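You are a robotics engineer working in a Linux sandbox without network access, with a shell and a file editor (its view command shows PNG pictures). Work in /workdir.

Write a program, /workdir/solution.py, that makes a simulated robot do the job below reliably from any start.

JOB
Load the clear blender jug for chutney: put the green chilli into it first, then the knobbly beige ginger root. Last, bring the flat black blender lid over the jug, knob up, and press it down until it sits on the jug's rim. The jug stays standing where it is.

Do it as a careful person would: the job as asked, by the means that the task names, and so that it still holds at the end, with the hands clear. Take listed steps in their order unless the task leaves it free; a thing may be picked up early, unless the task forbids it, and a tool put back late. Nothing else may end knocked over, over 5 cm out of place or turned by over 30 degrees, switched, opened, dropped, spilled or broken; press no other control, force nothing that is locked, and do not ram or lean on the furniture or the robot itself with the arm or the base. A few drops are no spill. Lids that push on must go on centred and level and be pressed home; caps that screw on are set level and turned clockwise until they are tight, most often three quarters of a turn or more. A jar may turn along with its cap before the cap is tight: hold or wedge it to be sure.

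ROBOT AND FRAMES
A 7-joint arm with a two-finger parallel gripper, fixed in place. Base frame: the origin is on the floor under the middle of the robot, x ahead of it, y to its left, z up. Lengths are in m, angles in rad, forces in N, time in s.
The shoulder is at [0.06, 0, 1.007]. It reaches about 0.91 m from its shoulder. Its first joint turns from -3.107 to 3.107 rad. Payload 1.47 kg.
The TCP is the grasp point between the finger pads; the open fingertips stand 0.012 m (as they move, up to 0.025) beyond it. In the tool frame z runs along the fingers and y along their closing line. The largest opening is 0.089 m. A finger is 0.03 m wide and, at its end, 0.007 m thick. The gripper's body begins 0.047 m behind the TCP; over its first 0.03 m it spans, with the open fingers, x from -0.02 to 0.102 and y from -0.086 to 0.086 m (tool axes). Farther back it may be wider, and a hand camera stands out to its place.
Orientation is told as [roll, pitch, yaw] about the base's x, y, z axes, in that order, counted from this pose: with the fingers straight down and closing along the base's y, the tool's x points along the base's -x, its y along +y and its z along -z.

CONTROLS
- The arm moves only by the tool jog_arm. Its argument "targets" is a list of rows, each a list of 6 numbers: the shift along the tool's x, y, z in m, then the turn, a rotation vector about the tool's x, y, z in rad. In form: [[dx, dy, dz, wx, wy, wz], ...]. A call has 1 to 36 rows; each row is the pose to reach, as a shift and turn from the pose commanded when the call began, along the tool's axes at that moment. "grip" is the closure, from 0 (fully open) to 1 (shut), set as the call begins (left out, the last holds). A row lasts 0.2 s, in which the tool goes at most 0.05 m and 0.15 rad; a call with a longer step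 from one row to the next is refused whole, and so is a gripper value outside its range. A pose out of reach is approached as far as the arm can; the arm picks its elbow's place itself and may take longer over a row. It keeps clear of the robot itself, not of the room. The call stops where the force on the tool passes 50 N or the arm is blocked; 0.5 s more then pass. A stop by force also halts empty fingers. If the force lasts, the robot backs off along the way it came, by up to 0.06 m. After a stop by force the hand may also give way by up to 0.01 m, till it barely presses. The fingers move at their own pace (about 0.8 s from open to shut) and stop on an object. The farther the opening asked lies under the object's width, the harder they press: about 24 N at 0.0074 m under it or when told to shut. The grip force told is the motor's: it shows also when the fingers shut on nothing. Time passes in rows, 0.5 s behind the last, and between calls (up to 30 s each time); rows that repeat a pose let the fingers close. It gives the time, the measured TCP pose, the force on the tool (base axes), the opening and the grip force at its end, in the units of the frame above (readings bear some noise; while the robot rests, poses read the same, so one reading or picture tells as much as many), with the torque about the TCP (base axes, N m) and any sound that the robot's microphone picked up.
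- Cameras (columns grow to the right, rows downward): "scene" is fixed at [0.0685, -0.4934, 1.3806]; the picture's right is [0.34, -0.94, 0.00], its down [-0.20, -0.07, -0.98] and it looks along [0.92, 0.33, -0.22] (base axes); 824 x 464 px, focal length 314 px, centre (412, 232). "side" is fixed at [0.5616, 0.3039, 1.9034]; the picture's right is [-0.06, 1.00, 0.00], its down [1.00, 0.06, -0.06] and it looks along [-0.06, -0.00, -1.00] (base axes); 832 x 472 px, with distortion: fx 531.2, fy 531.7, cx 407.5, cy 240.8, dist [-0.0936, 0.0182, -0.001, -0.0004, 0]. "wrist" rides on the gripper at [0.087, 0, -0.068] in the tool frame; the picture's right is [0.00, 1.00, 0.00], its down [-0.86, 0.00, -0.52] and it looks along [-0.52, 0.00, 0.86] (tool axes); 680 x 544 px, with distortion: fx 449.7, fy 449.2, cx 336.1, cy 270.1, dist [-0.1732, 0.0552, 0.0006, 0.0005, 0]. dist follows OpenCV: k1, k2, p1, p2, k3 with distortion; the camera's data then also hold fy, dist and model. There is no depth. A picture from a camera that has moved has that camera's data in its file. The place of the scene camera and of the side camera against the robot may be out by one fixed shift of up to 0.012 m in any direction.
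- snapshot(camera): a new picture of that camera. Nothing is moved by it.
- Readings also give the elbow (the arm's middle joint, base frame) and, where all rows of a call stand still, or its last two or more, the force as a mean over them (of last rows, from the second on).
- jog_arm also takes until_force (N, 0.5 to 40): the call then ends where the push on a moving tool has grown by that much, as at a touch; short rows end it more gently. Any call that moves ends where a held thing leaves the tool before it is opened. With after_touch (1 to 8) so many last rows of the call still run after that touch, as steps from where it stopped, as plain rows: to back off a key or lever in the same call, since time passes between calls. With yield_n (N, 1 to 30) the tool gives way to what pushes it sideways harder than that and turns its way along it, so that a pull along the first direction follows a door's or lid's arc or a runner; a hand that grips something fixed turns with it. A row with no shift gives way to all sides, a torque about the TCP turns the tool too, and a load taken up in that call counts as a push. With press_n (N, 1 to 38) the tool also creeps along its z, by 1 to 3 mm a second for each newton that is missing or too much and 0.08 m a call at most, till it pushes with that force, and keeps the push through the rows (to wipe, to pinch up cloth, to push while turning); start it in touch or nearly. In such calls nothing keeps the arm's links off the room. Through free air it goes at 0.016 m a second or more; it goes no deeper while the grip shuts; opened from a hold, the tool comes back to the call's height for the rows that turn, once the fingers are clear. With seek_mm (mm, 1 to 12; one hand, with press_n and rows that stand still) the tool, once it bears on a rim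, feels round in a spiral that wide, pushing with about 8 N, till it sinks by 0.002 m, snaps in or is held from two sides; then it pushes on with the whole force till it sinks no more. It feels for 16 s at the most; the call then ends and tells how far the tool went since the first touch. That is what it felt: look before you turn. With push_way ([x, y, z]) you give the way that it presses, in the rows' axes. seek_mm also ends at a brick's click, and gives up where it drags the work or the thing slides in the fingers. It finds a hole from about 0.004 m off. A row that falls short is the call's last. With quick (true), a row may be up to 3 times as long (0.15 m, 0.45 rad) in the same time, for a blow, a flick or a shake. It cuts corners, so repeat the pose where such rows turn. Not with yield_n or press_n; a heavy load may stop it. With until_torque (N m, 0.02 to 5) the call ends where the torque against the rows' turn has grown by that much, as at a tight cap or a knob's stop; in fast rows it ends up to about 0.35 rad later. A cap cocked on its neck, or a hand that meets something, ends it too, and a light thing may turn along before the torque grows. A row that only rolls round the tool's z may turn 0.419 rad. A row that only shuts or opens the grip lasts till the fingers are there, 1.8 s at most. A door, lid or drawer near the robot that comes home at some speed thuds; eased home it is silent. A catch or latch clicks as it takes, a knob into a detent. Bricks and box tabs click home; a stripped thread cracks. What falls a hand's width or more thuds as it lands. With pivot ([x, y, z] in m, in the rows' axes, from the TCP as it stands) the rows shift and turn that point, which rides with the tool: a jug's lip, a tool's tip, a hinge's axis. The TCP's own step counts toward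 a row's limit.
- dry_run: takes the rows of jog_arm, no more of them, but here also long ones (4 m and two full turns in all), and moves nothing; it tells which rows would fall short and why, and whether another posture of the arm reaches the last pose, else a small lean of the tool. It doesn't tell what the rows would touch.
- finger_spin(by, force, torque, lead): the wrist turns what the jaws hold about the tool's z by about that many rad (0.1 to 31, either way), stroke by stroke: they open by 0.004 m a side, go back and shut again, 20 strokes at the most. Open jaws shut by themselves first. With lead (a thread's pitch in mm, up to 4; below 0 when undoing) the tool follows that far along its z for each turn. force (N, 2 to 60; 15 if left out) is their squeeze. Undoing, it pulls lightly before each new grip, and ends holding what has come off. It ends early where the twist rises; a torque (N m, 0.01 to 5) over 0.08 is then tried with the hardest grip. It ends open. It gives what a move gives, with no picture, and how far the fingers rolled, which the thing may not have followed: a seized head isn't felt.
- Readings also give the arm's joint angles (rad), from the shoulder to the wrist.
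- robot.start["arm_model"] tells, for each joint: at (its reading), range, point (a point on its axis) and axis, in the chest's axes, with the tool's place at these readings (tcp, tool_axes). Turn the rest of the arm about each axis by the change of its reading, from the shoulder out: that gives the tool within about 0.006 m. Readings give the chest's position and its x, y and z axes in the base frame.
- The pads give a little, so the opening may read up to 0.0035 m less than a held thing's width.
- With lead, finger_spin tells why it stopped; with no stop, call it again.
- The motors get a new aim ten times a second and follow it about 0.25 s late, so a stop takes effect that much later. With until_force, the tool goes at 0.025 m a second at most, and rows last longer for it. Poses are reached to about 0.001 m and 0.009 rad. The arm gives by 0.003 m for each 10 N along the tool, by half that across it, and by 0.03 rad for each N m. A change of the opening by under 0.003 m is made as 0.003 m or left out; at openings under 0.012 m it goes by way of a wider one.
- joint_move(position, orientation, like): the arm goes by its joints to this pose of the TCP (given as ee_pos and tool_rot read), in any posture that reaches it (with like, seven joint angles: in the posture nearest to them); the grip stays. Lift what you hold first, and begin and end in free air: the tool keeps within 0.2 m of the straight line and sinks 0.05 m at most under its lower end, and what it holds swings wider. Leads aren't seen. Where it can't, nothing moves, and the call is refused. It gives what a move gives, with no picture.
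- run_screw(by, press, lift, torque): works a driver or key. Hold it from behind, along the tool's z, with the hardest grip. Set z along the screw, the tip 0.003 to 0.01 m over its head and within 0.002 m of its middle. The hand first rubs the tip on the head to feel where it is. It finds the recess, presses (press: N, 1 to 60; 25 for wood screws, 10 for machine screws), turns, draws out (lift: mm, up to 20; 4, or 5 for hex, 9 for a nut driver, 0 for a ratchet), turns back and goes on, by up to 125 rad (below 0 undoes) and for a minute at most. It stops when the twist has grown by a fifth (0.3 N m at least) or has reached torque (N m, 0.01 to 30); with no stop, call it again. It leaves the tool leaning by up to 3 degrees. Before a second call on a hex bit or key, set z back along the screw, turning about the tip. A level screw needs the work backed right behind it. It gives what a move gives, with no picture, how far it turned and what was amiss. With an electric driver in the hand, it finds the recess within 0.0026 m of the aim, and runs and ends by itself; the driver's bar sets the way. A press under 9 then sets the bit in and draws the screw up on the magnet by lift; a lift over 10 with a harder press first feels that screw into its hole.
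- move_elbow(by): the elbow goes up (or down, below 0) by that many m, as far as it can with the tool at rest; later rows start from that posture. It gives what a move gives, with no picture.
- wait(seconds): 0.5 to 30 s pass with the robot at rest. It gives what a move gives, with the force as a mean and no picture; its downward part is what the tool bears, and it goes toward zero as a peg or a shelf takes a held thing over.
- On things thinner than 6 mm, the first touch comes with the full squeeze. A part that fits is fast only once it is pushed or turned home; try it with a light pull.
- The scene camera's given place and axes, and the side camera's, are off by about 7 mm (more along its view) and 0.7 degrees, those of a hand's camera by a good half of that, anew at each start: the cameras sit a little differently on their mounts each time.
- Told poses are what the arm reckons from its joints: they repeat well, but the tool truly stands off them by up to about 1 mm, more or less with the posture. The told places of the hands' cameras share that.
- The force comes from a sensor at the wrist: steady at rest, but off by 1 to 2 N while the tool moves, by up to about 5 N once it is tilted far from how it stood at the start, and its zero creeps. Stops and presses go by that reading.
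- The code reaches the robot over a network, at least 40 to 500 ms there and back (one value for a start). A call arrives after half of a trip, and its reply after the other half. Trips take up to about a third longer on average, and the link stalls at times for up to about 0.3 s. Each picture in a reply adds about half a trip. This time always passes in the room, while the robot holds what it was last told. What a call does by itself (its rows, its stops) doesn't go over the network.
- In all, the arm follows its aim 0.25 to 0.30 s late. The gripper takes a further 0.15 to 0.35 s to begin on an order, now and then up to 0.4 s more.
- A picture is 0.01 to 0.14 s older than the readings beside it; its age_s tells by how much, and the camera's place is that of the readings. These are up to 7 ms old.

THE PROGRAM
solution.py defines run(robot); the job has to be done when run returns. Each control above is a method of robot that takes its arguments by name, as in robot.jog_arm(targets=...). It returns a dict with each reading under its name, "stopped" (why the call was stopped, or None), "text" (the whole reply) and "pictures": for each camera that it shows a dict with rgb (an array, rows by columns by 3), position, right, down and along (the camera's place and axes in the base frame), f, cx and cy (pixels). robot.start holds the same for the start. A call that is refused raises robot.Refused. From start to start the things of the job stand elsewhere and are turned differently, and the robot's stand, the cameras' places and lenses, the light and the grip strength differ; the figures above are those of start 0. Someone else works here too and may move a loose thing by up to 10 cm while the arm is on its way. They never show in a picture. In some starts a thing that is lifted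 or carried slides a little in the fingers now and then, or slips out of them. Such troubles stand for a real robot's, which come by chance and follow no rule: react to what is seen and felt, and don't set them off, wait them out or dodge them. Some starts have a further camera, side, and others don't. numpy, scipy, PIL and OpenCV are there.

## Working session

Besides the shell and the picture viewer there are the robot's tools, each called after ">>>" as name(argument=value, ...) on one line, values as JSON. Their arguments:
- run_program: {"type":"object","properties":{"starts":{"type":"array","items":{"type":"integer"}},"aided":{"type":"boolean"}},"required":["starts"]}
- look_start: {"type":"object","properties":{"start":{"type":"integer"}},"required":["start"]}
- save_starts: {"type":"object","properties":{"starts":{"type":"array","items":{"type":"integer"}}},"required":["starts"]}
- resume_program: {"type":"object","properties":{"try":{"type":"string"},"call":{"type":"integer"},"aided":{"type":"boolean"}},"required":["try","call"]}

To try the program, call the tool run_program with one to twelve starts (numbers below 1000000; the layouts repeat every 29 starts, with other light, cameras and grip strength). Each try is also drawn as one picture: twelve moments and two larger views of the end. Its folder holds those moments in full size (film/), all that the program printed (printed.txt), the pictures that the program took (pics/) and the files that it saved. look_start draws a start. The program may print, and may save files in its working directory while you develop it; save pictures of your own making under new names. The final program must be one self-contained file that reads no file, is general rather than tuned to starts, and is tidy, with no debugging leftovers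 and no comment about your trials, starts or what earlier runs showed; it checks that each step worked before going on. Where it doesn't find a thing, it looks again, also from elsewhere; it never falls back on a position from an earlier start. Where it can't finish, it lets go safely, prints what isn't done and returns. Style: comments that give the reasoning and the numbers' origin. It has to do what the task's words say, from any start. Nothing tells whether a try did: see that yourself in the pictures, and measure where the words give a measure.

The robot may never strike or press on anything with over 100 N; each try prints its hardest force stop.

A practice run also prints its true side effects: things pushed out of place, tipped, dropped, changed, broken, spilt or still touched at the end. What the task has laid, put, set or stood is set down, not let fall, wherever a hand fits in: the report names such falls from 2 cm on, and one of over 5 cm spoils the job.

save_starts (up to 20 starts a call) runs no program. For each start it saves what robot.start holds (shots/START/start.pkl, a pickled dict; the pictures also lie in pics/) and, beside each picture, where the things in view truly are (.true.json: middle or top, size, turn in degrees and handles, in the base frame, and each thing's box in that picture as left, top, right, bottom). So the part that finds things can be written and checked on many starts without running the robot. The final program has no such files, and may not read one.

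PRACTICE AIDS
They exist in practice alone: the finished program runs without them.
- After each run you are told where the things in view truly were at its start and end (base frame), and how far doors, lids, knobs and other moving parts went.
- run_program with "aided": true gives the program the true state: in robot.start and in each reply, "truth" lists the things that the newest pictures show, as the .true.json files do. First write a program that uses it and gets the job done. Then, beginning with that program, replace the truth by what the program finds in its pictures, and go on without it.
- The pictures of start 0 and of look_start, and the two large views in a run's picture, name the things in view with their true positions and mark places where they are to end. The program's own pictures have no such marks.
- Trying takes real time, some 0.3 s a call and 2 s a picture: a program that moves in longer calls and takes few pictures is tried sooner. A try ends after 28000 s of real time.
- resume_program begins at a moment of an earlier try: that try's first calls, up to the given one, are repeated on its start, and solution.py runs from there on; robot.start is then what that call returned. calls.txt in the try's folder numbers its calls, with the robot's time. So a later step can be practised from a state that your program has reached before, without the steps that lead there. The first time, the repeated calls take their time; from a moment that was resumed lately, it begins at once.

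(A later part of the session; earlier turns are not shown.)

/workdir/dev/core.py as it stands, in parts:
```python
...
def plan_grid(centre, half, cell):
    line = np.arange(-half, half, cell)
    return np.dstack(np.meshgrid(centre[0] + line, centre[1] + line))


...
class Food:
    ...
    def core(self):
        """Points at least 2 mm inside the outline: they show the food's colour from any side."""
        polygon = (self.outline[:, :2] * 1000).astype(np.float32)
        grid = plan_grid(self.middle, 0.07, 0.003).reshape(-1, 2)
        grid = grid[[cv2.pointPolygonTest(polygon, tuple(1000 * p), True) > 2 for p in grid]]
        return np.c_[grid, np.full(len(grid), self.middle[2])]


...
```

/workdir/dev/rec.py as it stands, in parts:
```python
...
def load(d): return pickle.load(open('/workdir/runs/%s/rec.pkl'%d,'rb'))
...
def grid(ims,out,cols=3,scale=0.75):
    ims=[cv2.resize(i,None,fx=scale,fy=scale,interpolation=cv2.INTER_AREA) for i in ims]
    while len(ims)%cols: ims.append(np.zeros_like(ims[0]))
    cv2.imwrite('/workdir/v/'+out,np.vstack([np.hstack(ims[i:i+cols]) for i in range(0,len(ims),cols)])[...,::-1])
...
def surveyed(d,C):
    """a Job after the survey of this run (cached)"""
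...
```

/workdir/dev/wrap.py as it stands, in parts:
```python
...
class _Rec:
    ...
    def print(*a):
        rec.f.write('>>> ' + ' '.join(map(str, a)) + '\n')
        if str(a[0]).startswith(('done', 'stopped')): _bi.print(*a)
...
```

```bash
cd /workdir && sed -n 860,1360p dev/core.py
```

```text
    def sweep(self, bearings, lean=0.62):
        """Pictures along an arc at the height at which the hand starts; from there each takes in
        0.8 by 0.6 m of a worktop, the outer half of the arm's reach."""
        views = []
        for bearing in bearings:
            self.arm.swing_to(self.arm.around(bearing, 0.48, self.arm.shoulder[2] + 0.22, lean))
            views.append(self.snap())
        return views

    def survey(self):
        """Calibrate the camera, map the worktop and find the jug, the lid and the foods."""
        arm, low = self.arm, self.arm.shoulder[2] + 0.135
        arm.set_gap(FULL_GAP)
        views = self.sweep((1.65, 1.25, 0.8, 0.35, -0.1))
        # Views from three other sides tell a turn of the camera's mount from a shift.
        for pose in (arm.around(0.3, 0.52, low, 0.1, -1.5), arm.around(0.6, 0.38, low, 0.9),
                     arm.around(0.95, 0.5, low, 0.1, 1.5)):
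            arm.follow([pose])
            views.append(self.snap())
        self.mount, self.top = calibrate(views)
        for view in views:
            view.remount(self.mount)
        self.views, self.grey = views, worktop_colour(views)
        for name in ("jug", "lid", *FOODS):
            place = self.spot(name, views)
            if place is not None:
                self.places[name] = place
        if "jug" in self.places:
            self.jug = self.places.pop("jug")
            self.handle = handle_direction(views, self.jug)
        else:
            self.find_jug()

    def spot(self, name, views):
        """Where these views show the thing on the worktop, or None."""
        if name in FOODS:
            food = find_food(views, name, self.grey, self.top)
            return food and food.middle
        eyes = np.array([view.at[:2] for view in views])
        middle = np.r_[(eyes.min(0) + eyes.max(0)) / 2, self.top]
        return ring_search(views, JUG_RINGS if name == "jug" else LID_RINGS, middle, np.ptp(eyes, axis=0).max() / 2 + 0.3)

    def search(self, name):
        """Look for a lost thing, first where the job's things lie, then all round and farther out."""
        print("looking for the", name)
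        self.arm.follow([self.lifted(self.arm.pose)])
        for bearings, lean in (((-0.2, 0.2, 0.6, 1.0, 1.4, 1.8), 0.62), (np.linspace(2.0, -1.2, 9), 0.8)):
            place = self.spot(name, self.sweep(bearings, lean))
            if place is not None:
                return place
        raise GiveUp("the %s is nowhere to be seen" % name)

    def find_jug(self):
        """Find the jug and its handle anew, from three sides."""
        near, self.jug = self.jug, None
        for _ in range(2):
            near = self.search("jug") if near is None else near
            views = self.look_round(near)
            near = ring_search(views, JUG_RINGS, near, 0.2)
            if near is not None:
                self.jug, self.handle = near, handle_direction(views, near)
                return
        raise Setback("the jug doesn't show from close by")

    def check_jug(self, view):
        """Whether the view bears out the jug's place.  If not, the hand goes to look at the jug."""
        view = view.without(np.any([food_mask(view, name, self.grey) for name in FOODS], axis=0))
        foot, match, share = ring_refine([view], JUG_RINGS, self.jug)
        enough, self.jug_match = self.jug_match, JUG_MATCH
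        if share >= 0.25 and match > enough:
            return True
        foot = ring_search([view], JUG_RINGS, self.jug, 0.15)
        if share < 0.25 if foot is None else np.linalg.norm(foot - self.jug) < 0.004:
            return True
        print("the jug may have been moved")
        before, self.jug = self.jug, self.jug if foot is None else foot
        self.arm.follow([self.lifted(self.arm.pose)], gently=True)
        self.find_jug()
        if np.linalg.norm(self.jug - before) < 0.003:
            self.jug_match = 0.6 * match    # it hasn't, so that view just shows it poorly
        return False

    # ---- The foods ------------------------------------------------------------------------------

    def locate_food(self, name):
        """The food as a view from right above shows it."""
        place, backs = self.places.pop(name, None), [0.0, 0.0, 0.0, 0.12]
        for back in backs:
            place = self.search(name) if place is None else place
            view = self.look_at(place, back)
            if not self.check_jug(view):
                continue
            food = find_food([view], name, self.grey, self.top, place)
            if food is None:
                place = None
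                continue
            self.places[name] = food.middle
            if food.whole and np.linalg.norm(food.middle - place) < 0.05:
                self.map_tall(food.middle, view)
                return food
            place = food.middle
        raise Setback("the %s doesn't show whole from above" % name)

    def plan_grasps(self, food, tried):
        """Grasps, best first: (pose, opening, width, how far a utensil is in the fingers' way).

        Upright ones hold best; the hand leans only to reach far out or to keep clear of things.
        """
        arm, thick = self.arm, FOODS[food.name]["thick"]
        ground = food.middle[2] - thick / 2
        low = cKDTree(low_clutter(food, self.grey, ground))
        options = []
        for (cost, middle, angle, width), slack in itertools.product(grips_on(food), (0.02, 0.008)):
            gap = min(width + slack, FULL_GAP)
            poses = np.array([np.r_[middle, roll, lean, arm.heading_at(middle, angle + flip)] for roll, lean, flip in
                              itertools.product(np.linspace(-0.2, 0.2, 5), np.linspace(-0.45, 0.9, 10), (0, np.pi))])
            poses, bite = lowered(poses, gap, width, ground)
            above = np.c_[poses[:, :3] - 0.05 * axes_of(poses)[:, :, 2], poses[:, 3:]]
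            reach = np.minimum(arm.spare_reach(poses), arm.spare_reach(above))
            turn = abs(poses[:, 5] - arm.bearing(middle))
            # The costs are weighed so that 1 is as bad as a grip 0.02 m off the food's middle.
            costs = (cost + 0.7 * (slack < 0.01) + 4 * poses[:, 4] ** 2 + 10 * abs(poses[:, 3])
                     + 0.2 * turn + 3 * np.maximum(turn - 2.3, 0) + np.maximum(0.02 - reach, 0) / 0.01)
            for pose, blame in tried:
                costs += blame * (abs(poses[:, 4:] - pose[4:]) < [0.2, 0.6]).all(1)
            usable = (bite > 0.002) & (reach > 0.004) & (turn < 2.9)
            if not usable.any():
                continue
            poses, above, costs = poses[usable], above[usable], costs[usable]
            room = np.minimum(self.room(poses, gap), self.room(above, gap))
            crowded = np.maximum(*(self.intrusion(p, gap, self.tall, 0.01) for p in (poses, above)))
            in_way = self.intrusion(poses, gap, low, 0.001)
            costs += np.maximum(0.02 - room, 0) / 0.005 + crowded / 0.005 + np.minimum(in_way / 0.001, 3)
            usable = (room > 0.004) & ((in_way < 0.001) | (slack < 0.01))
            options += [(costs[k], poses[k], gap, width, in_way[k]) for k in np.flatnonzero(usable)]
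        return [option[1:] for option in sorted(options, key=lambda option: option[0])]

    def choose(self, options, above):
        """The first option whose pose, and the pose above it, the arm finds it can follow to."""
        for option in options[:25]:
            way = self.route(self.arm.pose, above(option[0]))
            if way is not None and self.arm.can_follow([*way, option[0]]):
                return option
        raise Setback("no pose for the hand is both clear and within reach")

    def take_food(self, name, tried):
        """Pick the food up, rather in another way than those tried in vain: (pose, its blame)."""
        arm = self.arm
        arm.set_gap(FULL_GAP)
        food = self.locate_food(name)
        core = food.core()

        def above(pose):
            return moved(pose, -0.05 * axes_of(pose)[:, 2])

        pose, gap, width, in_way = self.choose(self.plan_grasps(food, tried), above)
        print("grasp", np.round(pose, 3), round(gap, 4), round(width, 4), round(in_way, 4))
        arm.set_gap(gap)
        self.go(above(pose))
        arm.settle(above(pose))
        if coverage(self.snap(), name, self.grey, core) < 0.75:
            raise Setback("the %s isn't where it was" % name)
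        tried.append((pose, 2.0))
        if in_way > 0.001:
            # Narrow fingers go down to just over the food and spread, which nudges the utensil aside.
            arm.set_gap(width - 0.006)
            arm.feel(moved(pose, UP * (FOODS[name]["thick"] + 0.003)))
            arm.set_gap(gap + 2 * (in_way + 0.012))
            arm.set_gap(gap)
        arm.feel(pose)
        if arm.pose[2] > pose[2] + 0.0025 or coverage(self.snap(), name, self.grey, core) < 0.6:
            arm.follow([above(pose)])
            raise Setback("the fingers didn't come down on both sides of the " + name)
        if FOODS[name]["tender"]:
            arm.pinch(width - 0.003)
        else:
            arm.set_gap(0)
        self.taken_at = arm.pose, gap
        if not arm.holds() or arm.gap > width + 0.008:
            arm.set_gap(gap)
            arm.follow([above(pose)])
            raise Setback("the fingers didn't close on the " + name)
        tried[-1] = (pose, 0.5)                 # a slip from here on says little against the pose
        tool, rim = axes_of(arm.pose), food.outline[::max(len(food.outline) // 40, 1)]
        rim = rim + (food.middle - rim) * (0.006 / np.linalg.norm(food.middle - rim, axis=1, keepdims=True))
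        self.load = np.c_[(rim - arm.pose[:3]) @ tool, np.full(len(rim), 0.009)]
        arm.follow([above(pose)], gently=True)
        self.check_hold()

    def plan_drops(self, name, gap):
        """Poses for letting the food go, lowest first.  The knuckles are wider than the jug, so
        only the fingertips go in: as deep as leaves 7 mm of room when they are open."""
        bearing, options = self.arm.bearing(self.jug), []
        taken_lean, slope = self.taken_at[0][4], FOODS[name]["slope"]
        for turn, more, sign in itertools.product((0, -0.7, 0.7, -1.4, 1.4), (0, 0.15, 0.3), (1, -1)):
            # Beyond these leans the camera or the wrist would be lowest.
            lean = np.clip(taken_lean + sign * (slope + more), -0.35, 1.2)
            if abs(lean - taken_lean) < 0.9 * slope:
                continue
            pose = np.r_[0, 0, 0, 0, lean, bearing + turn]
            load = self.load[:, :3] @ axes_of(pose).T
            middle, _ = cv2.minEnclosingCircle((load[:, :2] * 1000).astype(np.float32))
            pose[:3] = self.jug + [-middle[0] / 1000, -middle[1] / 1000, JUG_HEIGHT + 0.015 - (load[:, 2] - 0.009).min()]
            hover = self.lifted(pose)[2] - 0.02
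            poses = np.array([moved(pose, UP * (z - pose[2])) for z in np.arange(hover, pose[2] - 0.12, -0.003)])
            fits = (self.room(poses, gap, hollow=True) > 0.007) & (self.arm.spare_reach(poses) > 0.006)
            depth = np.argmin(np.r_[fits, False])
            if depth:
                height = poses[depth - 1, 2] + load[:, 2].mean()
                options.append((height + 0.008 * abs(turn) + 0.03 * max(pose[4] - 0.9, 0), poses[depth - 1], hover))
        return [option[1:] for option in sorted(options, key=lambda option: option[0])]

    def drop_food(self, name):
        """Carry the held food to the jug, lower it in and let it go."""
        arm = self.arm
        for _ in range(3):
            gap = min(arm.gap + 0.016, FULL_GAP)
            options = self.plan_drops(name, gap)
            hovers = {id(pose): hover for pose, hover in options}

            def above(pose):
                return moved(pose, UP * (hovers[id(pose)] - pose[2]))

            pose, _ = self.choose(options, above)
            self.go(above(pose))
            arm.settle(above(pose))
            if self.check_jug(self.snap()):
                break
        else:
            raise Setback("the jug doesn't stay in one place")
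        blocked = arm.feel(pose, step=0.004)
        self.check_hold()
        if blocked and (self.spheres(arm.pose, arm.gap)[0][0, -len(self.load) - 1:-1, 2].mean() > self.top + JUG_HEIGHT):
            arm.follow([above(pose)], gently=True)
            raise Setback("the %s caught on the jug's rim" % name)
        arm.set_gap(gap)
        self.load = None
        arm.follow([above(pose)])

    def in_jug(self, name):
        """Whether the food lies in the jug."""
        self.arm.set_gap(FULL_GAP)
        views = [self.look_at(self.jug, height=0.44)]
        if not self.check_jug(views[0]):
            views = [self.look_at(self.jug, height=0.44)]
        foot, match, _ = ring_refine(views, JUG_RINGS, self.jug)
        self.jug = foot if match > 0.4 else self.jug
        grid = plan_grid(self.jug, 0.15, 0.002)
        out = np.linalg.norm(grid - self.jug[:2], axis=-1)

        def share(height, where):
            """How much of the food's area all views show on this level."""
            points = np.dstack([grid, np.full(out.shape, self.top + height)])
            shown = [view.read(food_mask(view, name, self.grey), view.project(points)) for view in views]
            return (np.all(shown, axis=0) & where).sum() * 0.002 ** 2 / FOODS[name]["area"]

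        # Down the axis, on the level of the jug's floor, neither reflections in the wall nor food
        # lying outside against the foot show within 0.04 m of the middle.
        if share(0.055, out < 0.04) > 0.15:
            return True
        # It may stand against the wall: then three views meet on it inside, and not on the worktop.
        views = self.look_round(self.jug)
        inside = max(share(height, out < np.interp(height, *JUG_WALL)) for height in np.arange(0.04, 0.18, 0.01))
        return inside > max(share(FOODS[name]["thick"] / 2, out > JUG_WALL[1][0]), 0.08)

    def put_in(self, name):
        tried, carried = [], False
        for _ in range(ATTEMPTS):
            try:
                if carried and self.in_jug(name):
                    self.places.pop(name, None)
                    print("the %s is in the jug" % name)
                    return
                carried = False
                self.take_food(name, tried)
                carried = True
                self.drop_food(name)
            except Setback as setback:
                print(setback)
                self.let_go()
        raise GiveUp("the %s couldn't be put into the jug" % name)

    # ---- The lid --------------------------------------------------------------------------------

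    def locate_lid(self):
        """The lid's foot on the worktop, seen from right above."""
        self.arm.set_gap(FULL_GAP)
        place = self.places.pop("lid", None)
        for _ in range(4):
            place = self.search("lid") if place is None else np.r_[place[:2], self.top]
            view = self.look_at(place)
            if not self.check_jug(view):
                continue
            foot = ring_search([view], LID_RINGS, place, 0.2)
            if foot is not None and np.linalg.norm(foot - place) < 0.05:
                # The plug's ring matches by about 0.6 where it shows, and by less than 0 where not.
                if ring_match([view], LID_PLUG_RING, foot)[0][0] > 0.3:
                    raise GiveUp("the lid lies upside down")
                self.places["lid"] = foot
                self.map_tall(foot, view)
                return foot, UP
            place = foot
        raise Setback("the lid doesn't show from above")

    def knob_pose(self, foot, normal, lean, heading):
        """The pose whose pads pinch the knob's middle, their lower corners skimming the lid."""
        pose = np.r_[foot, 0, lean, heading]
        pad = np.array([-min(0.025 * lean, 0.007), 0, tip_reach(KNOB)])
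        rise = LID_SHOULDER + SKIM + (0.015 + pad[0]) * np.sin(lean)
        return tipped(moved(pose, UP * rise - axes_of(pose) @ pad), foot, normal)

    def take_lid(self, foot, normal):
        """Pick the lid up by its knob."""
        arm, gap, options = self.arm, KNOB + 0.018, []
        over_jug = self.jug + UP * (JUG_HEIGHT + 0.04)

        def above(pose):
            return moved(pose, 0.05 * normal)

        # The lid is carried level, so the lean it is taken with has to reach over the jug as well.
        for lean, turn in itertools.product((0.1, 0.2, 0.3, 0.4, 0.5), np.linspace(-1.2, 1.2, 7)):
            pose = self.knob_pose(foot, normal, lean, arm.bearing(foot) + turn)
            poses = np.array([pose, above(pose), self.knob_pose(over_jug, UP, lean, arm.bearing(self.jug))])
            room, reach = self.room(poses[:2], gap, lid=False).min(), arm.spare_reach(poses).min()
            if room > 0.004 and reach > 0.006:
                cost = 3 * lean + 0.3 * abs(turn) + max(0.025 - room, 0) / 0.006 + max(0.03 - reach, 0) / 0.02
                options.append((cost + self.intrusion(pose, gap, self.tall, 0.01)[0] / 0.005, pose))
        pose, = self.choose([option[1:] for option in sorted(options, key=lambda option: option[0])], above)
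        arm.set_gap(gap)
        self.go(above(pose))
        seen, match, _ = ring_refine([self.snap()], LID_RINGS, foot, normal)
        if match < 0.35:
            raise Setback("the lid isn't where it was")
        pose = moved(pose, seen - foot)
        arm.follow([moved(pose, 0.018 * normal)])
        arm.settle(moved(pose, 0.018 * normal))
        arm.feel(pose, step=0.002)
        print("lid touch", arm.reply["stopped"], np.round(arm.pose - pose, 4))
        if arm.misses(pose, 0.003):
            arm.follow([above(pose)])
            raise Setback("the fingers didn't come down beside the lid's knob")
        arm.set_gap(0)
        self.taken_at = arm.pose, gap
        # The pads give by up to 3.5 mm.
        if abs(arm.gap - KNOB) > 0.007:
            arm.set_gap(gap)
            arm.follow([above(pose)])
            raise Setback("the fingers didn't close on the lid's knob")
        del self.places["lid"]
        self.hold_lid((seen - arm.pose[:3]) @ axes_of(arm.pose), normal @ axes_of(arm.pose))
        self.see_held_lid()
        arm.follow([moved(arm.pose, 0.05 * UP)], gently=True)
        self.check_hold()

    def hold_lid(self, foot, normal):
        self.lid_in_hand = foot, normal
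        edge = circles(foot[None], normal[None], LID_RADIUS - 0.011, 0.011, 36)[0]
        self.load = np.c_[np.vstack([edge, (edge + foot + 0.011 * normal) / 2]), np.full(72, 0.012)]

    def see_held_lid(self):
        """Measure how the lid sits in the fingers now."""
        view, tool, (foot, normal) = self.snap(hide_load=False), axes_of(self.arm.pose), self.lid_in_hand
        foot, normal, match = fit_lid([view], self.arm.pose[:3] + tool @ foot, tool @ normal, 0.008, 0.12)
        print("held lid", np.round(foot, 4), np.round(normal, 3), round(match, 2), np.round((foot - self.arm.pose[:3]) @ tool, 4))
        if match < 0.35:
            raise Setback("the lid doesn't show in the fingers as it should")
        # The tilt is only seen to 0.03 rad; a smaller change is none.
        tilted = np.linalg.norm(normal @ tool - self.lid_in_hand[1]) > 0.045
        self.hold_lid((foot - self.arm.pose[:3]) @ tool, normal @ tool if tilted else self.lid_in_hand[1])

    def lid_pose(self, foot):
        """The pose that holds the lid level with its foot at this place."""
        held, normal = self.lid_in_hand
        # The worktop's normal in the tool frame is (sin lean, sin roll cos lean, -cos roll cos lean).
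        pose = np.r_[foot, np.arctan2(normal[1], -normal[2]), np.arcsin(normal[0]), self.arm.bearing(self.jug)]
        return moved(pose, -axes_of(pose) @ held)

    def seat_lid(self):
        """Lower the held lid onto the jug, press it home and let it go."""
        arm = self.arm
        for _ in range(4):
            rim = self.jug + UP * JUG_HEIGHT
            # No halt on the way: a lid that falls when it is half over the rim turns over.
            self.go(self.lid_pose(rim + 0.006 * UP))
            self.see_held_lid()
            over, home = self.lid_pose(rim + 0.006 * UP), self.lid_pose(rim - LID_PLUG * UP)
            arm.settle(over)
            touched = arm.feel(moved(home, -0.008 * UP), step=0.002)
            self.check_hold()
            print("lid stop", touched, arm.pose[:3] - home[:3])
            # A plug that lands on the rim stops 12 mm high; half of that tells the two apart.
            if touched and arm.pose[2] < home[2] + LID_PLUG / 2:
                arm.press_down(PRESS)
                print("pressed", arm.pose[:3] - home[:3], arm.reply["force"])
                arm.set_gap(KNOB + 0.018)
                self.load, self.places["lid"] = None, rim - LID_PLUG * UP
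                arm.follow([self.lifted(moved(arm.pose, 0.04 * UP))])
                return
            print("the lid's plug didn't go in")
            arm.follow([self.lid_pose(rim + 0.02 * UP)], gently=True)
            # The lid hides what is right under it, so the jug is looked at from 0.11 m short of it.
            self.go(self.lid_pose(rim + 0.035 * UP - 0.11 * compass(arm.bearing(rim))))
            self.check_jug(self.snap())
            self.see_held_lid()
        raise Setback("the lid doesn't go in")

    def lid_on_jug(self):
        """The lid's foot and normal if it lies on top of the jug, else None."""
        self.arm.set_gap(FULL_GAP)
        home = self.jug + UP * (JUG_HEIGHT - LID_PLUG)
        views = self.look_round(home)
        # It may be seated, lie flat on the rim, or tip toward the jug's middle with its plug half in.
        rises, tilts = np.array([(0, 0), (0.013, 0), (0.008, 0.1), (0.009, 0.2), (0.011, 0.3)]).T[..., None, None]
        shifts = np.mgrid[-16:17, -16:17, 0:1].reshape(3, -1).T * 0.004
        inward = -shifts / (np.linalg.norm(shifts, axis=1, keepdims=True) + 1e-9)
        feet = (home + shifts + rises * UP).reshape(-1, 3)
        normals = (np.cos(tilts) * UP + np.sin(tilts) * inward).reshape(-1, 3)
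        total, seen = ring_match(views, LID_RINGS, feet, normals, blur=2)
        best = np.argmax(total / (seen + 0.1))
        foot, normal, match = fit_lid(views, feet[best], normals[best], 0.012, 0.1)
        print("lid on jug", np.round(foot - home, 4), np.round(normal, 3), round(match, 2))
        # The open jug's rim passes for the lid's edge too, but 17 mm too low and without a knob.
        if match < 0.5 or foot[2] < home[2] - 0.006:
            self.places.pop("lid", None)
            return None
        self.places["lid"] = foot
        return foot, normal

    def is_seated(self, foot, normal):
        """With one side of its plug on the rim, the lid lies 8 mm high and 0.1 rad askew or more."""
        return foot[2] < self.top + JUG_HEIGHT - LID_PLUG + 0.004 and tilt_of(normal) < 0.065

    def press_knob(self, foot):
        """Press a lid that lies on the jug home, with shut fingertips on the middle of its knob."""
        arm = self.arm
        pose = np.r_[foot + UP * LID_HEIGHT, 0, 0.1, arm.bearing(foot)]
        pose = moved(pose, -axes_of(pose) @ [0, 0, tip_reach(0)])
        arm.set_gap(0)
        self.go(moved(pose, 0.02 * UP))
        touched = arm.feel(moved(pose, -0.012 * UP), step=0.002)
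        if touched:
            arm.press_down(PRESS)
        arm.follow([self.lifted(moved(pose, 0.04 * UP))])
        if not touched:
            raise Setback("the fingers didn't meet the lid's knob")

    def close_jug(self):
        carried = pressed = False
        for _ in range(ATTEMPTS):
            try:
                lid = self.lid_on_jug() if carried else None
                seated = lid is not None and self.is_seated(*lid)
                if seated and pressed:
                    print("the lid sits on the jug's rim")
                    return
                carried, pressed = lid is not None, False
                if seated:                      # it slipped out right over the jug
                    self.press_knob(lid[0])
                else:
                    self.take_lid(*(lid or self.locate_lid()))
                    carried = True
                    self.seat_lid()
                pressed = True
            except Setback as setback:
                print(setback)
                self.let_go()
        raise GiveUp("the lid couldn't be seated on the jug")

    # ---- Mending --------------------------------------------------------------------------------

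    def let_go(self):
        """Set a load down where it was taken from, and raise the hand over everything."""
        arm = self.arm
        arm.rest()
        if not arm.holds():
            self.load = None
        try:
            if self.load is not None:
                pose, gap = self.taken_at
                self.go(moved(pose, 0.06 * UP))
                arm.feel(moved(pose, -0.004 * UP))
                arm.set_gap(gap)
                self.load = None
                arm.follow([moved(pose, -0.05 * axes_of(pose)[:, 2])])
        except Setback as setback:
            print(setback)


def run(robot):
    job = Job(robot)
    todo = ["put the chilli into the jug", "put the ginger into the jug", "press the lid onto the jug"]
    try:
        job.survey()
        for name in FOODS:
            job.put_in(name)
            todo.pop(0)
        job.close_jug()
        print("done: the chilli and the ginger are in the jug and its lid is on")
    except (GiveUp, Setback, robot.Refused) as trouble:
        job.let_go()
        print("stopped, because %s; not done: %s" % (trouble, ", ".join(todo)))
```

```bash
cd /workdir && cat dev/wrap.py dev/ed.py dev/rec.py dev/hook_food.py dev/hook_lid.py dev/lg.sh dev/ms.sh dev/t8.py
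```

```text
# ---- development wrapper
import pickle as _pk, traceback as _tb, builtins as _bi
_run = run
class _Rec:
    def __init__(s, r):
        s.r = r; s.start = r.start; s.Refused = r.Refused; s.log = []; s.truth = {}; s.n = 0; s.t = 0
        s.see(r.start)
    def see(s, rep):
        s.t = rep.get('time', s.t)
        for t in rep.get('truth') or []:
            if t['name'] in ('chilli', 'ginger root', 'blender lid', 'blender jug'):
                s.truth[t['name']] = t
    def __getattr__(s, name):
        def call(**kw):
            s.n += 1
            try: rep = getattr(s.r, name)(**kw)
            except s.r.Refused as e:
                s.log.append((name, kw, str(e))); s.f.write('%d %s REFUSED %s\n' % (s.n, name, e)); raise
            s.log.append((name, kw, rep)); s.see(rep)
            k = {a: (len(b) if a == 'targets' else b) for a, b in kw.items() if a not in ('like', 'push_way', 'camera', 'position', 'orientation')}
            tr = ' '.join('%s%s/%s/%s' % (t['name'].split()[-1][:3] if t['name'] != 'ginger root' else 'gin', t['centre'], t['yaw'], t['tilt']) for t in rep.get('truth') or [] if t['name'] in s.truth) if name == 'snapshot' else ''
            txt = '' if name == 'snapshot' else rep['text'][:200] if name == 'dry_run' else '%s %s %s F%s gap %s q%s %s %s' % (rep['time'], rep['ee_pos'], rep['tool_rot'], rep['force'], rep['finger_gap'], [round(x, 1) for x in rep['joint angles']], (rep['stopped'] or '')[:110], rep.get('heard', ''))
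            s.f.write(('%d %s %s %s %s' % (s.n, name[:4], k or '', txt, tr)).replace(', ', ',') + '\n'); s.f.flush()
            return rep
        return call
def run(robot):
    global print
    rec = _Rec(robot); rec.f = open('log.txt', 'w')
    def print(*a):
        rec.f.write('>>> ' + ' '.join(map(str, a)) + '\n')
        if str(a[0]).startswith(('done', 'stopped')): _bi.print(*a)
    try: _run(rec)
    except Exception:
        rec.f.write(_tb.format_exc()); raise
    finally:
        rec.f.close(); _pk.dump(dict(start=robot.start, log=rec.log), open('rec.pkl', 'wb'))
"""tiny edit helper: replace a def/method by name or exact text"""
import re
P='/workdir/dev/core.py'
def rd(): return open(P).read()
def sub(a,b,n=1):
    s=rd(); assert s.count(a)==n,(s.count(a),a); open(P,'w').write(s.replace(a,b))
def fn(name,new):
    s=rd(); m=list(re.finditer(r'^( *)def %s\('%name,s,re.M)); m=[x for x in m if len(x.group(1))<=4]; assert len(m)==1,(name,len(m)); m=m[0]
    ind=len(m.group(1)); lines=s[m.start():].split('\n'); k=1
    while k<len(lines) and (not lines[k].strip() or len(lines[k])-len(lines[k].lstrip())>ind): k+=1
    while not lines[k-1].strip(): k-=1
    rest=lines[k:]
    if not new.strip():
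        while rest and not rest[0].strip(): rest.pop(0)
        open(P,'w').write(s[:m.start()]+'\n'.join(rest)); return
    open(P,'w').write(s[:m.start()]+new.strip('\n')+'\n'+'\n'.join(rest))
import pickle,glob,sys,numpy as np
def load(d): return pickle.load(open('/workdir/runs/%s/rec.pkl'%d,'rb'))
import cv2
sys.path.insert(0,'/workdir')
def pic(r,n): return r['log'][n-1][2]['pictures']['wrist']
def show(items,out,cols=3,scale=0.75):
    ims=[]
    for d,n in items:
        im=pic(load(d) if isinstance(d,str) else d,n)['rgb'].copy()
        im=np.ascontiguousarray((255*(im/255.)**0.7).astype(np.uint8))
        cv2.putText(im,'%s %d'%(d if isinstance(d,str) else '',n),(5,20),0,0.7,(255,255,0),2); ims.append(im)
    grid(ims,out,cols,scale)
def grid(ims,out,cols=3,scale=0.75):
    ims=[cv2.resize(i,None,fx=scale,fy=scale,interpolation=cv2.INTER_AREA) for i in ims]
    while len(ims)%cols: ims.append(np.zeros_like(ims[0]))
    cv2.imwrite('/workdir/v/'+out,np.vstack([np.hstack(ims[i:i+cols]) for i in range(0,len(ims),cols)])[...,::-1])
import importlib.util
def core():
    sp=importlib.util.spec_from_file_location('core','/workdir/dev/core.py'); m=importlib.util.module_from_spec(sp); sp.loader.exec_module(m); return m
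class Refused(Exception): pass
class Replay:
    """feeds recorded replies to the program"""
    Refused=Refused
    def __init__(s,r): s.start=r['start']; s.log=r['log']; s.n=0
    def __getattr__(s,name):
        def call(**kw):
            n,k,rep=s.log[s.n]; s.n+=1
            assert n==name,(s.n,n,name)
            if isinstance(rep,str): raise Refused(rep)
            return rep
        return call
def surveyed(d,C):
    """a Job after the survey of this run (cached)"""
    import os
    r=load(d); rb=Replay(r); job=C.Job(rb); f='/workdir/runs/%s/survey.pkl'%d
    if os.path.exists(f):
        job.__dict__.update(pickle.load(open(f,'rb'))); job.views=[view(C,r,job,i+1) for i,l in enumerate(r['log']) if l[0]=='snapshot' and i<17]
    else:
        job.survey(); pickle.dump({k:getattr(job,k) for k in ('mount','top','grey','jug','handle','places')},open(f,'wb'))
    return r,job
def view(C,r,job,n):
    k=n-2
    while isinstance(r['log'][k][2],str) or 'ee_pos' not in r['log'][k][2]: k-=1
    job.arm.note(r['log'][k][2])
    return C.View(pic(r,n),job.arm.pose,job.arm.gap,job.mount)
def truth(r,n,name):
    for t in r['log'][n-1][2].get('truth') or []:
        if t['name']==name: return t

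# ---- dev hook: let the foods fall at chosen places on their way
_drop = Job.drop_food
_cnt = {}
def _drop_food(self, name):
    arm = self.arm
    _cnt[name] = _cnt.get(name, 0) + 1
    rng = np.random.default_rng(int(1e5 * abs(self.top)) + _cnt[name] + 10 * len(name))
    if _cnt[name] > 3:
        return _drop(self, name)
    gap = min(arm.gap + 0.016, FULL_GAP)
    pose, hover = self.plan_drops(name, gap)[0]
    way = self.route(arm.pose, moved(pose, UP * (hover - pose[2])))
    poses = steps([arm.pose, *way], 0.01, 0.04)
    ok = np.flatnonzero(np.linalg.norm(poses[:, :2] - self.jug[:2], axis=1) > 0.055)
    k = ok[int(rng.uniform(0.3, 1) * len(ok))]
    arm.follow([*poses[2:k:3], poses[k]], gently=True)
    arm.set_gap(FULL_GAP); arm.rest(); self.load = None
    print("DROP", name, np.round(arm.pose[:3] - self.jug, 3), round(np.linalg.norm((arm.pose[:3] - self.jug)[:2]), 3))
    raise Setback("test drop")
Job.drop_food = _drop_food
_plan = Job.plan_grasps
def _plan_grasps(self, food, tried):
    t = self.robot.truth.get('chilli' if food.name == 'chilli' else 'ginger root')
    print("PLAN", np.round(food.middle, 3), t and (t['centre'], t['tilt']), round(np.linalg.norm((food.middle - self.jug)[:2]), 3))
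    return _plan(self, food, tried)
Job.plan_grasps = _plan_grasps
Job.close_jug = lambda self: None

# ---- dev hook: let the lid fall at chosen places on its way
_seat = Job.seat_lid
_cnt = [0]
def _seat_lid(self):
    arm = self.arm
    rng = np.random.default_rng(int(1e4 * abs(self.robot.start["ee_pos"][0] * 7 + self.robot.start["ee_pos"][1])) + _cnt[0])
    _cnt[0] += 1
    if _cnt[0] > 5:
        return _seat(self)
    rim = self.jug + UP * JUG_HEIGHT
    d = rng.uniform(0.004, 0.055) if _cnt[0] > 1 else rng.uniform(0.004, 0.02)
    self.go(self.lid_pose(rim + rng.uniform(0.008, 0.04) * UP + d * compass(rng.uniform(0, 6.3))))
    foot = arm.pose[:3] + axes_of(arm.pose) @ self.lid_in_hand[0]
    arm.set_gap(0.07); arm.rest(); self.load = None; self.snap()
    t = self.robot.truth.get('blender lid')
    print("DROP at", np.round(foot - self.jug, 3), round(np.linalg.norm((foot - self.jug)[:2]), 3))
    raise Setback("test drop")
Job.seat_lid = _seat_lid
_take = Job.take_lid
def _take_lid(self, foot, normal):
    t = self.robot.truth.get('blender lid'); j = self.robot.truth.get('blender jug')
    print("TAKE", np.round(foot, 3), t and (t['centre'], t['tilt']), j and j['centre'])
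    return _take(self, foot, normal)
Job.take_lid = _take_lid
Job.put_in = lambda self, name: None
#!/bin/bash
# lg.sh run pattern before after [keep]
grep -m${6:-1} -B$3 -A$4 -- "$2" /workdir/runs/$1/log.txt | sed "s/jog_ {.targets.: //; s/'until_force': 3.5/uf/; s/\('grip': [0-9]\.[0-9][0-9]\)[0-9]*/\1/; s/stopped in row \([0-9]*\): the force on the tool changed.*/TOUCH r\1/" | python3 -c "
import sys,re
keep='$5' or 'chi gin lid jug'
for l in sys.stdin:
    for k in ('chi','gin','lid','jug'):
        if k not in keep: l=re.sub(k+r'\[\S* ?','',l)
    print(l.rstrip()[:200])"
#!/bin/bash
# ms.sh runprefix : unusual messages per run
for d in /workdir/runs/$1_start*; do echo "== $(basename $d)"; grep '>>>' $d/log.txt | cut -c5-${2:-100} | grep -v -E "^(grasp|lid touch|held lid|lid stop|pressed|done|the lid sits|the (chilli|ginger) is in)" | sed 's/a move was stopped: stopped in //; s/; the commanded.*//' | head -${3:-14}; done
from rec import *
import itertools,copy,time
C=core(); r,job=surveyed('023_start16',C); arm=job.arm
def grips_on(food, turns, slides):
    grips=[]; compass=C.compass
    for turn, slide in itertools.product(turns, slides):
        along, across = compass(food.angle + turn), compass(food.angle + turn + np.pi / 2)
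        x, y = (food.outline - food.middle) @ along - slide, (food.outline - food.middle) @ across
        under = abs(x) < 0.016
        if under.sum() < 8: continue
        x, y = x[under], y[under]
        left, right = x[y > y.max() - 0.0012], x[y < y.min() + 0.0012]
        width = np.ptp(y)
        skew = max(left.min() - right.max(), right.min() - left.max(), 0) / width
        outermost = max(abs(left).min(), abs(right).min())
        if 0.010 < width < C.FULL_GAP - 0.012 and skew<0.4:
            grips.append((abs(slide)/0.02+4*skew, food.middle + slide * along + across * (y.max() + y.min()) / 2, food.angle + turn, width,slide,turn))
    return grips
job.places={}; job.handle=job.arm.bearing(job.jug)
for name in C.FOODS:
    f0=C.find_food(job.views,name,job.grey,job.top)
    for rot in np.arange(0,6.28,0.52):
        f=copy.copy(f0); out=C.compass(arm.bearing(job.jug)+1.9)
        a=rot+arm.bearing(job.jug)+1.9-f0.angle; R=C.Rotation.from_rotvec([0,0,a]).as_matrix()
        o=(f0.outline-f0.middle)@R.T
        for d in np.arange(0.14,0.03,-0.001):
            if np.linalg.norm((o+d*out)[:,:2],axis=1).min()<0.048: break
        f.middle=job.jug+d*out+[0,0,C.FOODS[name]['thick']/2]; f.outline=o+f.middle; f.angle=f0.angle+a
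        best=[]
        for cost,middle,angle,width,slide,turn in grips_on(f,np.linspace(-0.4,0.4,3) if name=='chilli' else np.arange(-1.5,1.6,0.25),np.linspace(-0.06,0.06,13)):
            gap=width+0.008
            poses=np.array([np.r_[middle,roll,lean,arm.heading_at(middle,angle+flip)] for roll,lean,flip in itertools.product((-0.2,0,0.2),np.arange(-0.6,1.21,0.3),(0,np.pi))])
            poses,bite=C.lowered(poses,gap,width,job.top)
            poses=poses[(bite>0.002)&(arm.spare_reach(poses)>0.004)]
            if not len(poses): continue
            room=job.room(poses,gap); pts,rad=job.spheres(poses,gap); low=(pts[...,2]-rad).min(1)-job.top
            for p in poses[(room>0.004)&(low>0)]: best.append((round(cost+4*p[4]**2+10*abs(p[3]),1),round(slide,3),round(turn,2),round(width,3),round(p[3],1),round(p[4],1)))
        print(name,round(rot,1),round(d,3),len(best),np.array(min(best)).tolist() if best else None)
```

View /workdir/start0/pics/000_side.png

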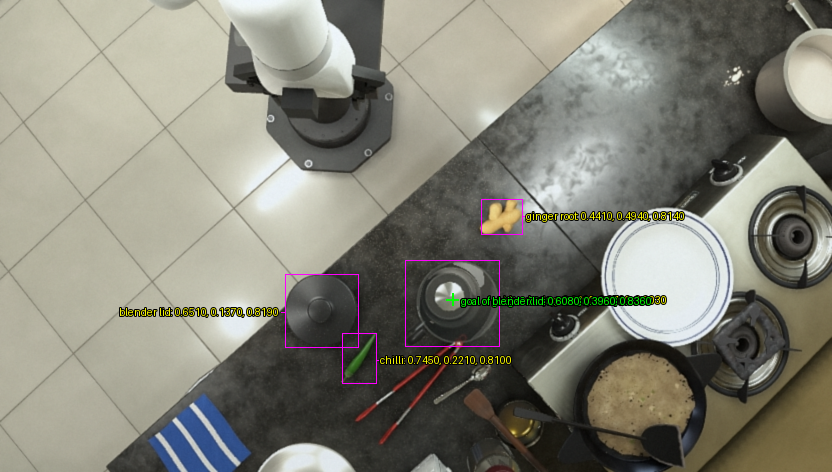

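View /workdir/start0/pics/000_scene.png

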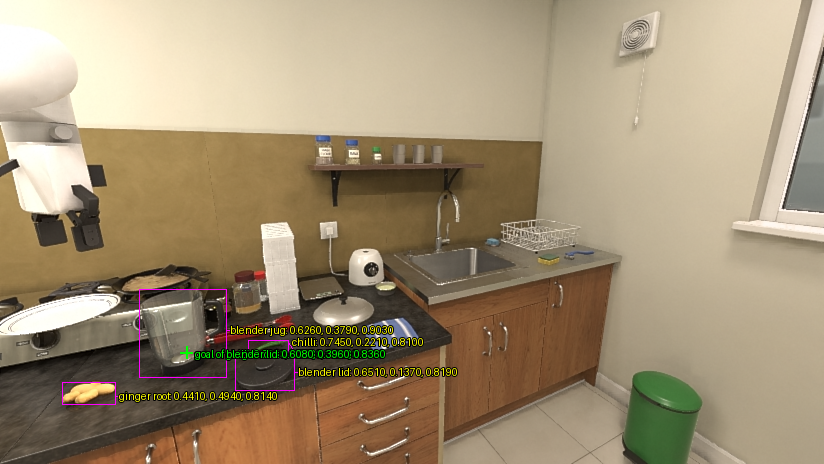

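```bash
cd /workdir && ls runs | tail -30; ls shots | head -50; cat dev/t7.py
```

```text
017_start27
017_start3
018_start10
018_start12
018_start18
018_start19
018_start23
018_start24
019_start17
019_start19
019_start24
019_start26
019_start3
019_start9
020_start1
020_start2
020_start4
020_start5
021_start1
021_start2
021_start4
021_start5
022_start1
022_start2
022_start4
023_start14
023_start16
023_start6
023_start8
x008_start2
0
1
10
11
12
13
14
15
16
17
18
19
2
20
21
22
23
24
25
26
27
28
29
3
30
31
32
33
34
35
36
37
38
39
4
5
6
7
8
9
from rec import *
import os,sys
for run in sorted(os.listdir('../runs')):
    if not (sys.argv[1]<=run[:3]<=sys.argv[2]) or not os.path.exists('../runs/%s/rec.pkl'%run): continue
    r=load(run); held=None; out=[]
    for n,(name,k,rep) in enumerate(r['log'],1):
        if not isinstance(rep,dict) or name not in('jog_arm','wait'): continue
        if held is None:
            if 'grip' in k and rep['grip_force']>8 and rep['finger_gap']>0.006:
                held=dict(t=rep['time'],p=np.array(rep['ee_pos']),last=np.array(rep['ee_pos']),what='chi' if rep['finger_gap']<0.025 else 'lid' if rep['ee_pos'][2]>0.843 else 'gin')
            continue
        p=np.array(rep['ee_pos']); d=p-held['p']
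        if 'left the tool' in (rep['stopped'] or '') or (rep['grip_force']<2 and 'grip' not in k):
            out.append('%s SLIP t%.1f h%.2f xy%.2f'%(held['what'],rep['time']-held['t'],d[2],np.linalg.norm(d[:2]))); held=None
        elif 'grip' in k and rep['grip_force']<2:
            out.append(held['what']); held=None
    print(run,', '.join(out))
```

```bash
cd /workdir/dev && python3 t7.py 009 019 | cut -c1-220
```

```text
010_start5 chi, gin, lid
011_start0 chi, gin
011_start1 chi, gin, lid
011_start13 chi
011_start15 chi
011_start2 chi, gin, lid
011_start28 
011_start3 chi, gin, lid
011_start7 chi
016_start0 chi, gin, lid
016_start13 chi, gin, lid
016_start15 chi, chi, gin, lid
016_start28 chi, gin, lid
016_start3 chi, gin, lid SLIP t5.1 h0.24 xy0.07
016_start7 chi, gin SLIP t7.4 h0.24 xy0.22, gin, lid
017_start11 chi, gin, lid
017_start17 chi, gin
017_start20 chi, gin SLIP t4.2 h0.16 xy0.00, gin SLIP t4.3 h0.14 xy0.02, gin, lid SLIP t2.8 h0.05 xy0.00, lid SLIP t11.4 h0.22 xy0.38
017_start22 chi, gin, lid
017_start27 chi, gin, lid
017_start3 chi, gin
018_start10 chi, gin, lid
018_start12 chi, gin, lid SLIP t2.2 h0.05 xy0.00, lid
018_start18 chi, gin, lid SLIP t2.4 h0.05 xy0.00, lid
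018_start19 chi, gin SLIP t1.2 h0.05 xy0.01, gin, lid
018_start23 chi SLIP t4.4 h0.24 xy0.00, chi SLIP t1.5 h0.05 xy0.00, chi, gin SLIP t1.9 h0.05 xy0.00, gin SLIP t1.4 h0.04 xy0.02, gin, lid
018_start24 chi, gin, lid
019_start17 chi, gin, lid
019_start19 chi SLIP t5.3 h0.25 xy0.10, chi SLIP t1.2 h0.05 xy0.00, chi, gin SLIP t1.3 h0.05 xy0.01, gin, lid
019_start24 chi, gin, lid
019_start26 chi SLIP t13.1 h0.22 xy0.14, gin SLIP t1.4 h0.05 xy0.00, gin SLIP t3.9 h0.14 xy0.01, gin, lid
019_start3 chi, gin, lid
019_start9 chi, gin, lid SLIP t3.8 h0.15 xy0.00, lid
```

```bash
cd /workdir && python3 - <<'E'
import json,glob,numpy as np
for s in range(29):
    f=glob.glob('shots/%d/pics/*.true.json'%s)
    T={}
    for g in f:
        d=json.load(open(g))
        for t in (d if isinstance(d,list) else d.get('things',d.get('truth',[]))):
            T[t['name']]=t
    if 'blender jug' not in T: print(s,list(T)); continue
    j=T['blender jug']; y=np.radians(j['yaw']); J=np.array(j['centre'][:2])-0.025*np.array([np.cos(y),np.sin(y)])
    b=np.arctan2(J[1],J[0]-0.06); R=np.array([[np.cos(b),np.sin(b)],[-np.sin(b),np.cos(b)]])
    o=[]
    for n in ('chilli','ginger root','blender lid'):
        if n in T:
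            d=R@(np.array(T[n]['centre'][:2])-J); o.append('%s(%.2f,%.2f) %.2f'%(n[:3] if n[0]!='b' else 'lid',d[0],d[1],np.linalg.norm(d)))
    print(s,'jug dist %.2f bearing %.2f handle %.1f'%(np.hypot(J[0]-0.06,J[1]),b,(y-b+np.pi)%(2*np.pi)-np.pi),*o)
E
```

```text
0 jug dist 0.68 bearing 0.63 handle -1.4 chi(0.01,-0.22) 0.22 gin(-0.08,0.18) 0.19 lid(-0.12,-0.24) 0.26
1 jug dist 0.64 bearing 0.54 handle -1.3 chi(-0.07,0.14) 0.16 gin(-0.27,0.34) 0.43 lid(-0.02,-0.29) 0.29
2 jug dist 0.64 bearing 0.70 handle -1.5 chi(-0.12,-0.17) 0.21 gin(-0.13,0.23) 0.26 lid(-0.05,-0.32) 0.32
3 jug dist 0.55 bearing 0.75 handle 1.6 chi(0.05,-0.18) 0.18 gin(0.03,0.25) 0.25 lid(-0.06,-0.31) 0.31
4 jug dist 0.58 bearing 0.60 handle -1.4 chi(-0.17,-0.04) 0.17 gin(-0.17,0.20) 0.26 lid(-0.05,-0.33) 0.34
5 jug dist 0.57 bearing 0.89 handle 1.4 chi(-0.18,-0.13) 0.22 gin(-0.16,0.06) 0.17 lid(-0.18,-0.44) 0.48
6 jug dist 0.58 bearing 0.52 handle -1.4 chi(-0.17,-0.01) 0.17 gin(-0.02,0.17) 0.17 lid(-0.05,-0.27) 0.27
7 jug dist 0.63 bearing 0.61 handle -1.4 chi(-0.15,-0.02) 0.15 gin(-0.02,0.36) 0.36 lid(-0.08,-0.28) 0.29
8 jug dist 0.63 bearing 0.61 handle -1.4 chi(-0.12,0.13) 0.18 gin(-0.17,0.28) 0.32 lid(-0.07,-0.35) 0.35
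9 jug dist 0.63 bearing 0.61 handle -1.4 chi(-0.14,-0.14) 0.20 gin(-0.16,0.22) 0.27 lid(-0.07,-0.33) 0.34
10 jug dist 0.58 bearing 0.60 handle -1.4 chi(-0.17,-0.10) 0.20 gin(-0.14,0.13) 0.20 lid(-0.04,-0.29) 0.29
11 jug dist 0.56 bearing 0.59 handle 1.7 chi(-0.11,-0.08) 0.13 gin(-0.11,0.27) 0.30 lid(0.03,-0.21) 0.21
12 jug dist 0.62 bearing 0.69 handle -1.5 chi(-0.17,0.14) 0.22 gin(-0.04,0.39) 0.39 lid(-0.10,-0.29) 0.31
13 jug dist 0.62 bearing 0.69 handle -1.5 chi(0.06,-0.20) 0.21 gin(-0.07,0.41) 0.41 lid(-0.09,-0.33) 0.34
14 jug dist 0.63 bearing 0.82 handle 1.7 chi(-0.12,-0.19) 0.22 gin(-0.17,0.27) 0.32 lid(-0.16,-0.40) 0.43
15 jug dist 0.64 bearing 0.54 handle -1.3 chi(-0.09,-0.05) 0.10 gin(-0.11,0.27) 0.29 lid(-0.03,-0.28) 0.28
16 jug dist 0.58 bearing 0.60 handle -1.4 chi(-0.16,-0.03) 0.16 gin(-0.18,0.27) 0.32 lid(-0.02,-0.27) 0.27
17 jug dist 0.64 bearing 0.81 handle 3.1 chi(-0.02,-0.18) 0.18 gin(-0.04,0.15) 0.15 lid(-0.14,-0.39) 0.41
18 jug dist 0.64 bearing 0.54 handle -1.3 chi(-0.17,0.11) 0.20 gin(-0.07,0.17) 0.18 lid(-0.00,-0.24) 0.24
19 jug dist 0.48 bearing 0.93 handle -1.2 chi(-0.02,-0.21) 0.21 gin(-0.05,0.17) 0.18 lid(-0.09,-0.51) 0.52
20 jug dist 0.58 bearing 0.60 handle -1.4 chi(-0.15,-0.12) 0.19 gin(-0.04,0.17) 0.17 lid(-0.08,-0.37) 0.38
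21 jug dist 0.60 bearing 0.88 handle 1.5 chi(-0.14,-0.09) 0.16 gin(-0.12,0.16) 0.20 lid(-0.12,-0.41) 0.43
22 jug dist 0.62 bearing 0.69 handle -1.5 chi(-0.13,-0.03) 0.13 gin(-0.18,0.16) 0.24 lid(-0.09,-0.31) 0.32
23 jug dist 0.56 bearing 0.94 handle -2.7 chi(-0.07,-0.22) 0.23 gin(-0.08,0.22) 0.24 lid(-0.14,-0.46) 0.48
24 jug dist 0.54 bearing 0.65 handle -0.7 chi(-0.11,0.15) 0.19 gin(0.08,0.30) 0.31 lid(0.01,-0.25) 0.25
25 jug dist 0.54 bearing 0.69 handle -1.6 chi(-0.14,-0.00) 0.14 gin(-0.15,0.24) 0.29 lid(-0.06,-0.35) 0.35
26 jug dist 0.56 bearing 0.66 handle -1.4 chi(-0.15,0.02) 0.15 gin(-0.08,0.34) 0.35 lid(-0.06,-0.37) 0.37
27 jug dist 0.58 bearing 0.60 handle -1.4 chi(-0.13,-0.13) 0.18 gin(-0.07,0.13) 0.15 lid(-0.04,-0.29) 0.30
28 jug dist 0.59 bearing 0.51 handle -1.3 chi(0.10,-0.20) 0.23 gin(-0.09,0.25) 0.27 lid(-0.02,-0.36) 0.36
```

```bash
cd /workdir/dev && cp core.py core_v3.py && cat > t9.py <<'E'
from rec import *
import itertools,time
from scipy import ndimage
C=core(); ims=[]
for run in ['019_start17','019_start19','019_start24','019_start26','018_start10','018_start12']:
    r,job=surveyed(run,C); views=job.views; top=job.top
    t=time.time()
    half, cell = 0.6, 0.0015
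    grid_, speckle, valids = C.plan_grid(job.jug, half, cell), [], []
    for view in views:
        plan, valid = view.plan(view.log, grid_, top)
        fine = cv2.GaussianBlur(plan, (0, 0), 0.7) - cv2.GaussianBlur(plan, (0, 0), 3)
        speckle.append(fine / np.sqrt(cv2.GaussianBlur(fine * fine, (0, 0), 4) + 0.004 ** 2) * valid)
        valids.append(valid[2::4, 2::4])
    g=grid_[2::4,2::4]
    bare = np.zeros((len(views),) + g.shape[:2], bool)
    for (i, a), (j, b) in itertools.combinations(enumerate(speckle), 2):
        alike = cv2.GaussianBlur(cv2.resize(a * b, g.shape[1::-1], interpolation=cv2.INTER_AREA), (0, 0), 1.7)
        bare[[i, j]] |= ndimage.binary_opening(alike > 0.5, iterations=2)
    print(time.time()-t)
    im=np.zeros(g.shape[:2]+(3,),np.float32); w=np.zeros(g.shape[:2],np.float32)
    for v in views[:5]:
        p,ok=v.plan(v.rgb,g,top); im+=p*ok[...,None]; w+=ok
    im=(255*(im/np.maximum(w,1)[...,None]/255)**0.6)
    im[...,1]+=50*bare.any(0)
    im=np.clip(im,0,255).astype(np.uint8)
    for k,p in job.places.items(): cv2.circle(im,tuple(((p[:2]-g[0,0])/0.006).astype(int).tolist()),2,(255,0,0),-1)
    ims.append(cv2.resize(im[::-1],None,fx=2.2,fy=2.2,interpolation=cv2.INTER_NEAREST))
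grid(ims,'bare.png',3,1)
E
python3 t9.py
```

```text
0.6679272651672363
0.5502159595489502
0.530531644821167
0.5119585990905762
0.6878256797790527
0.6115751266479492
```

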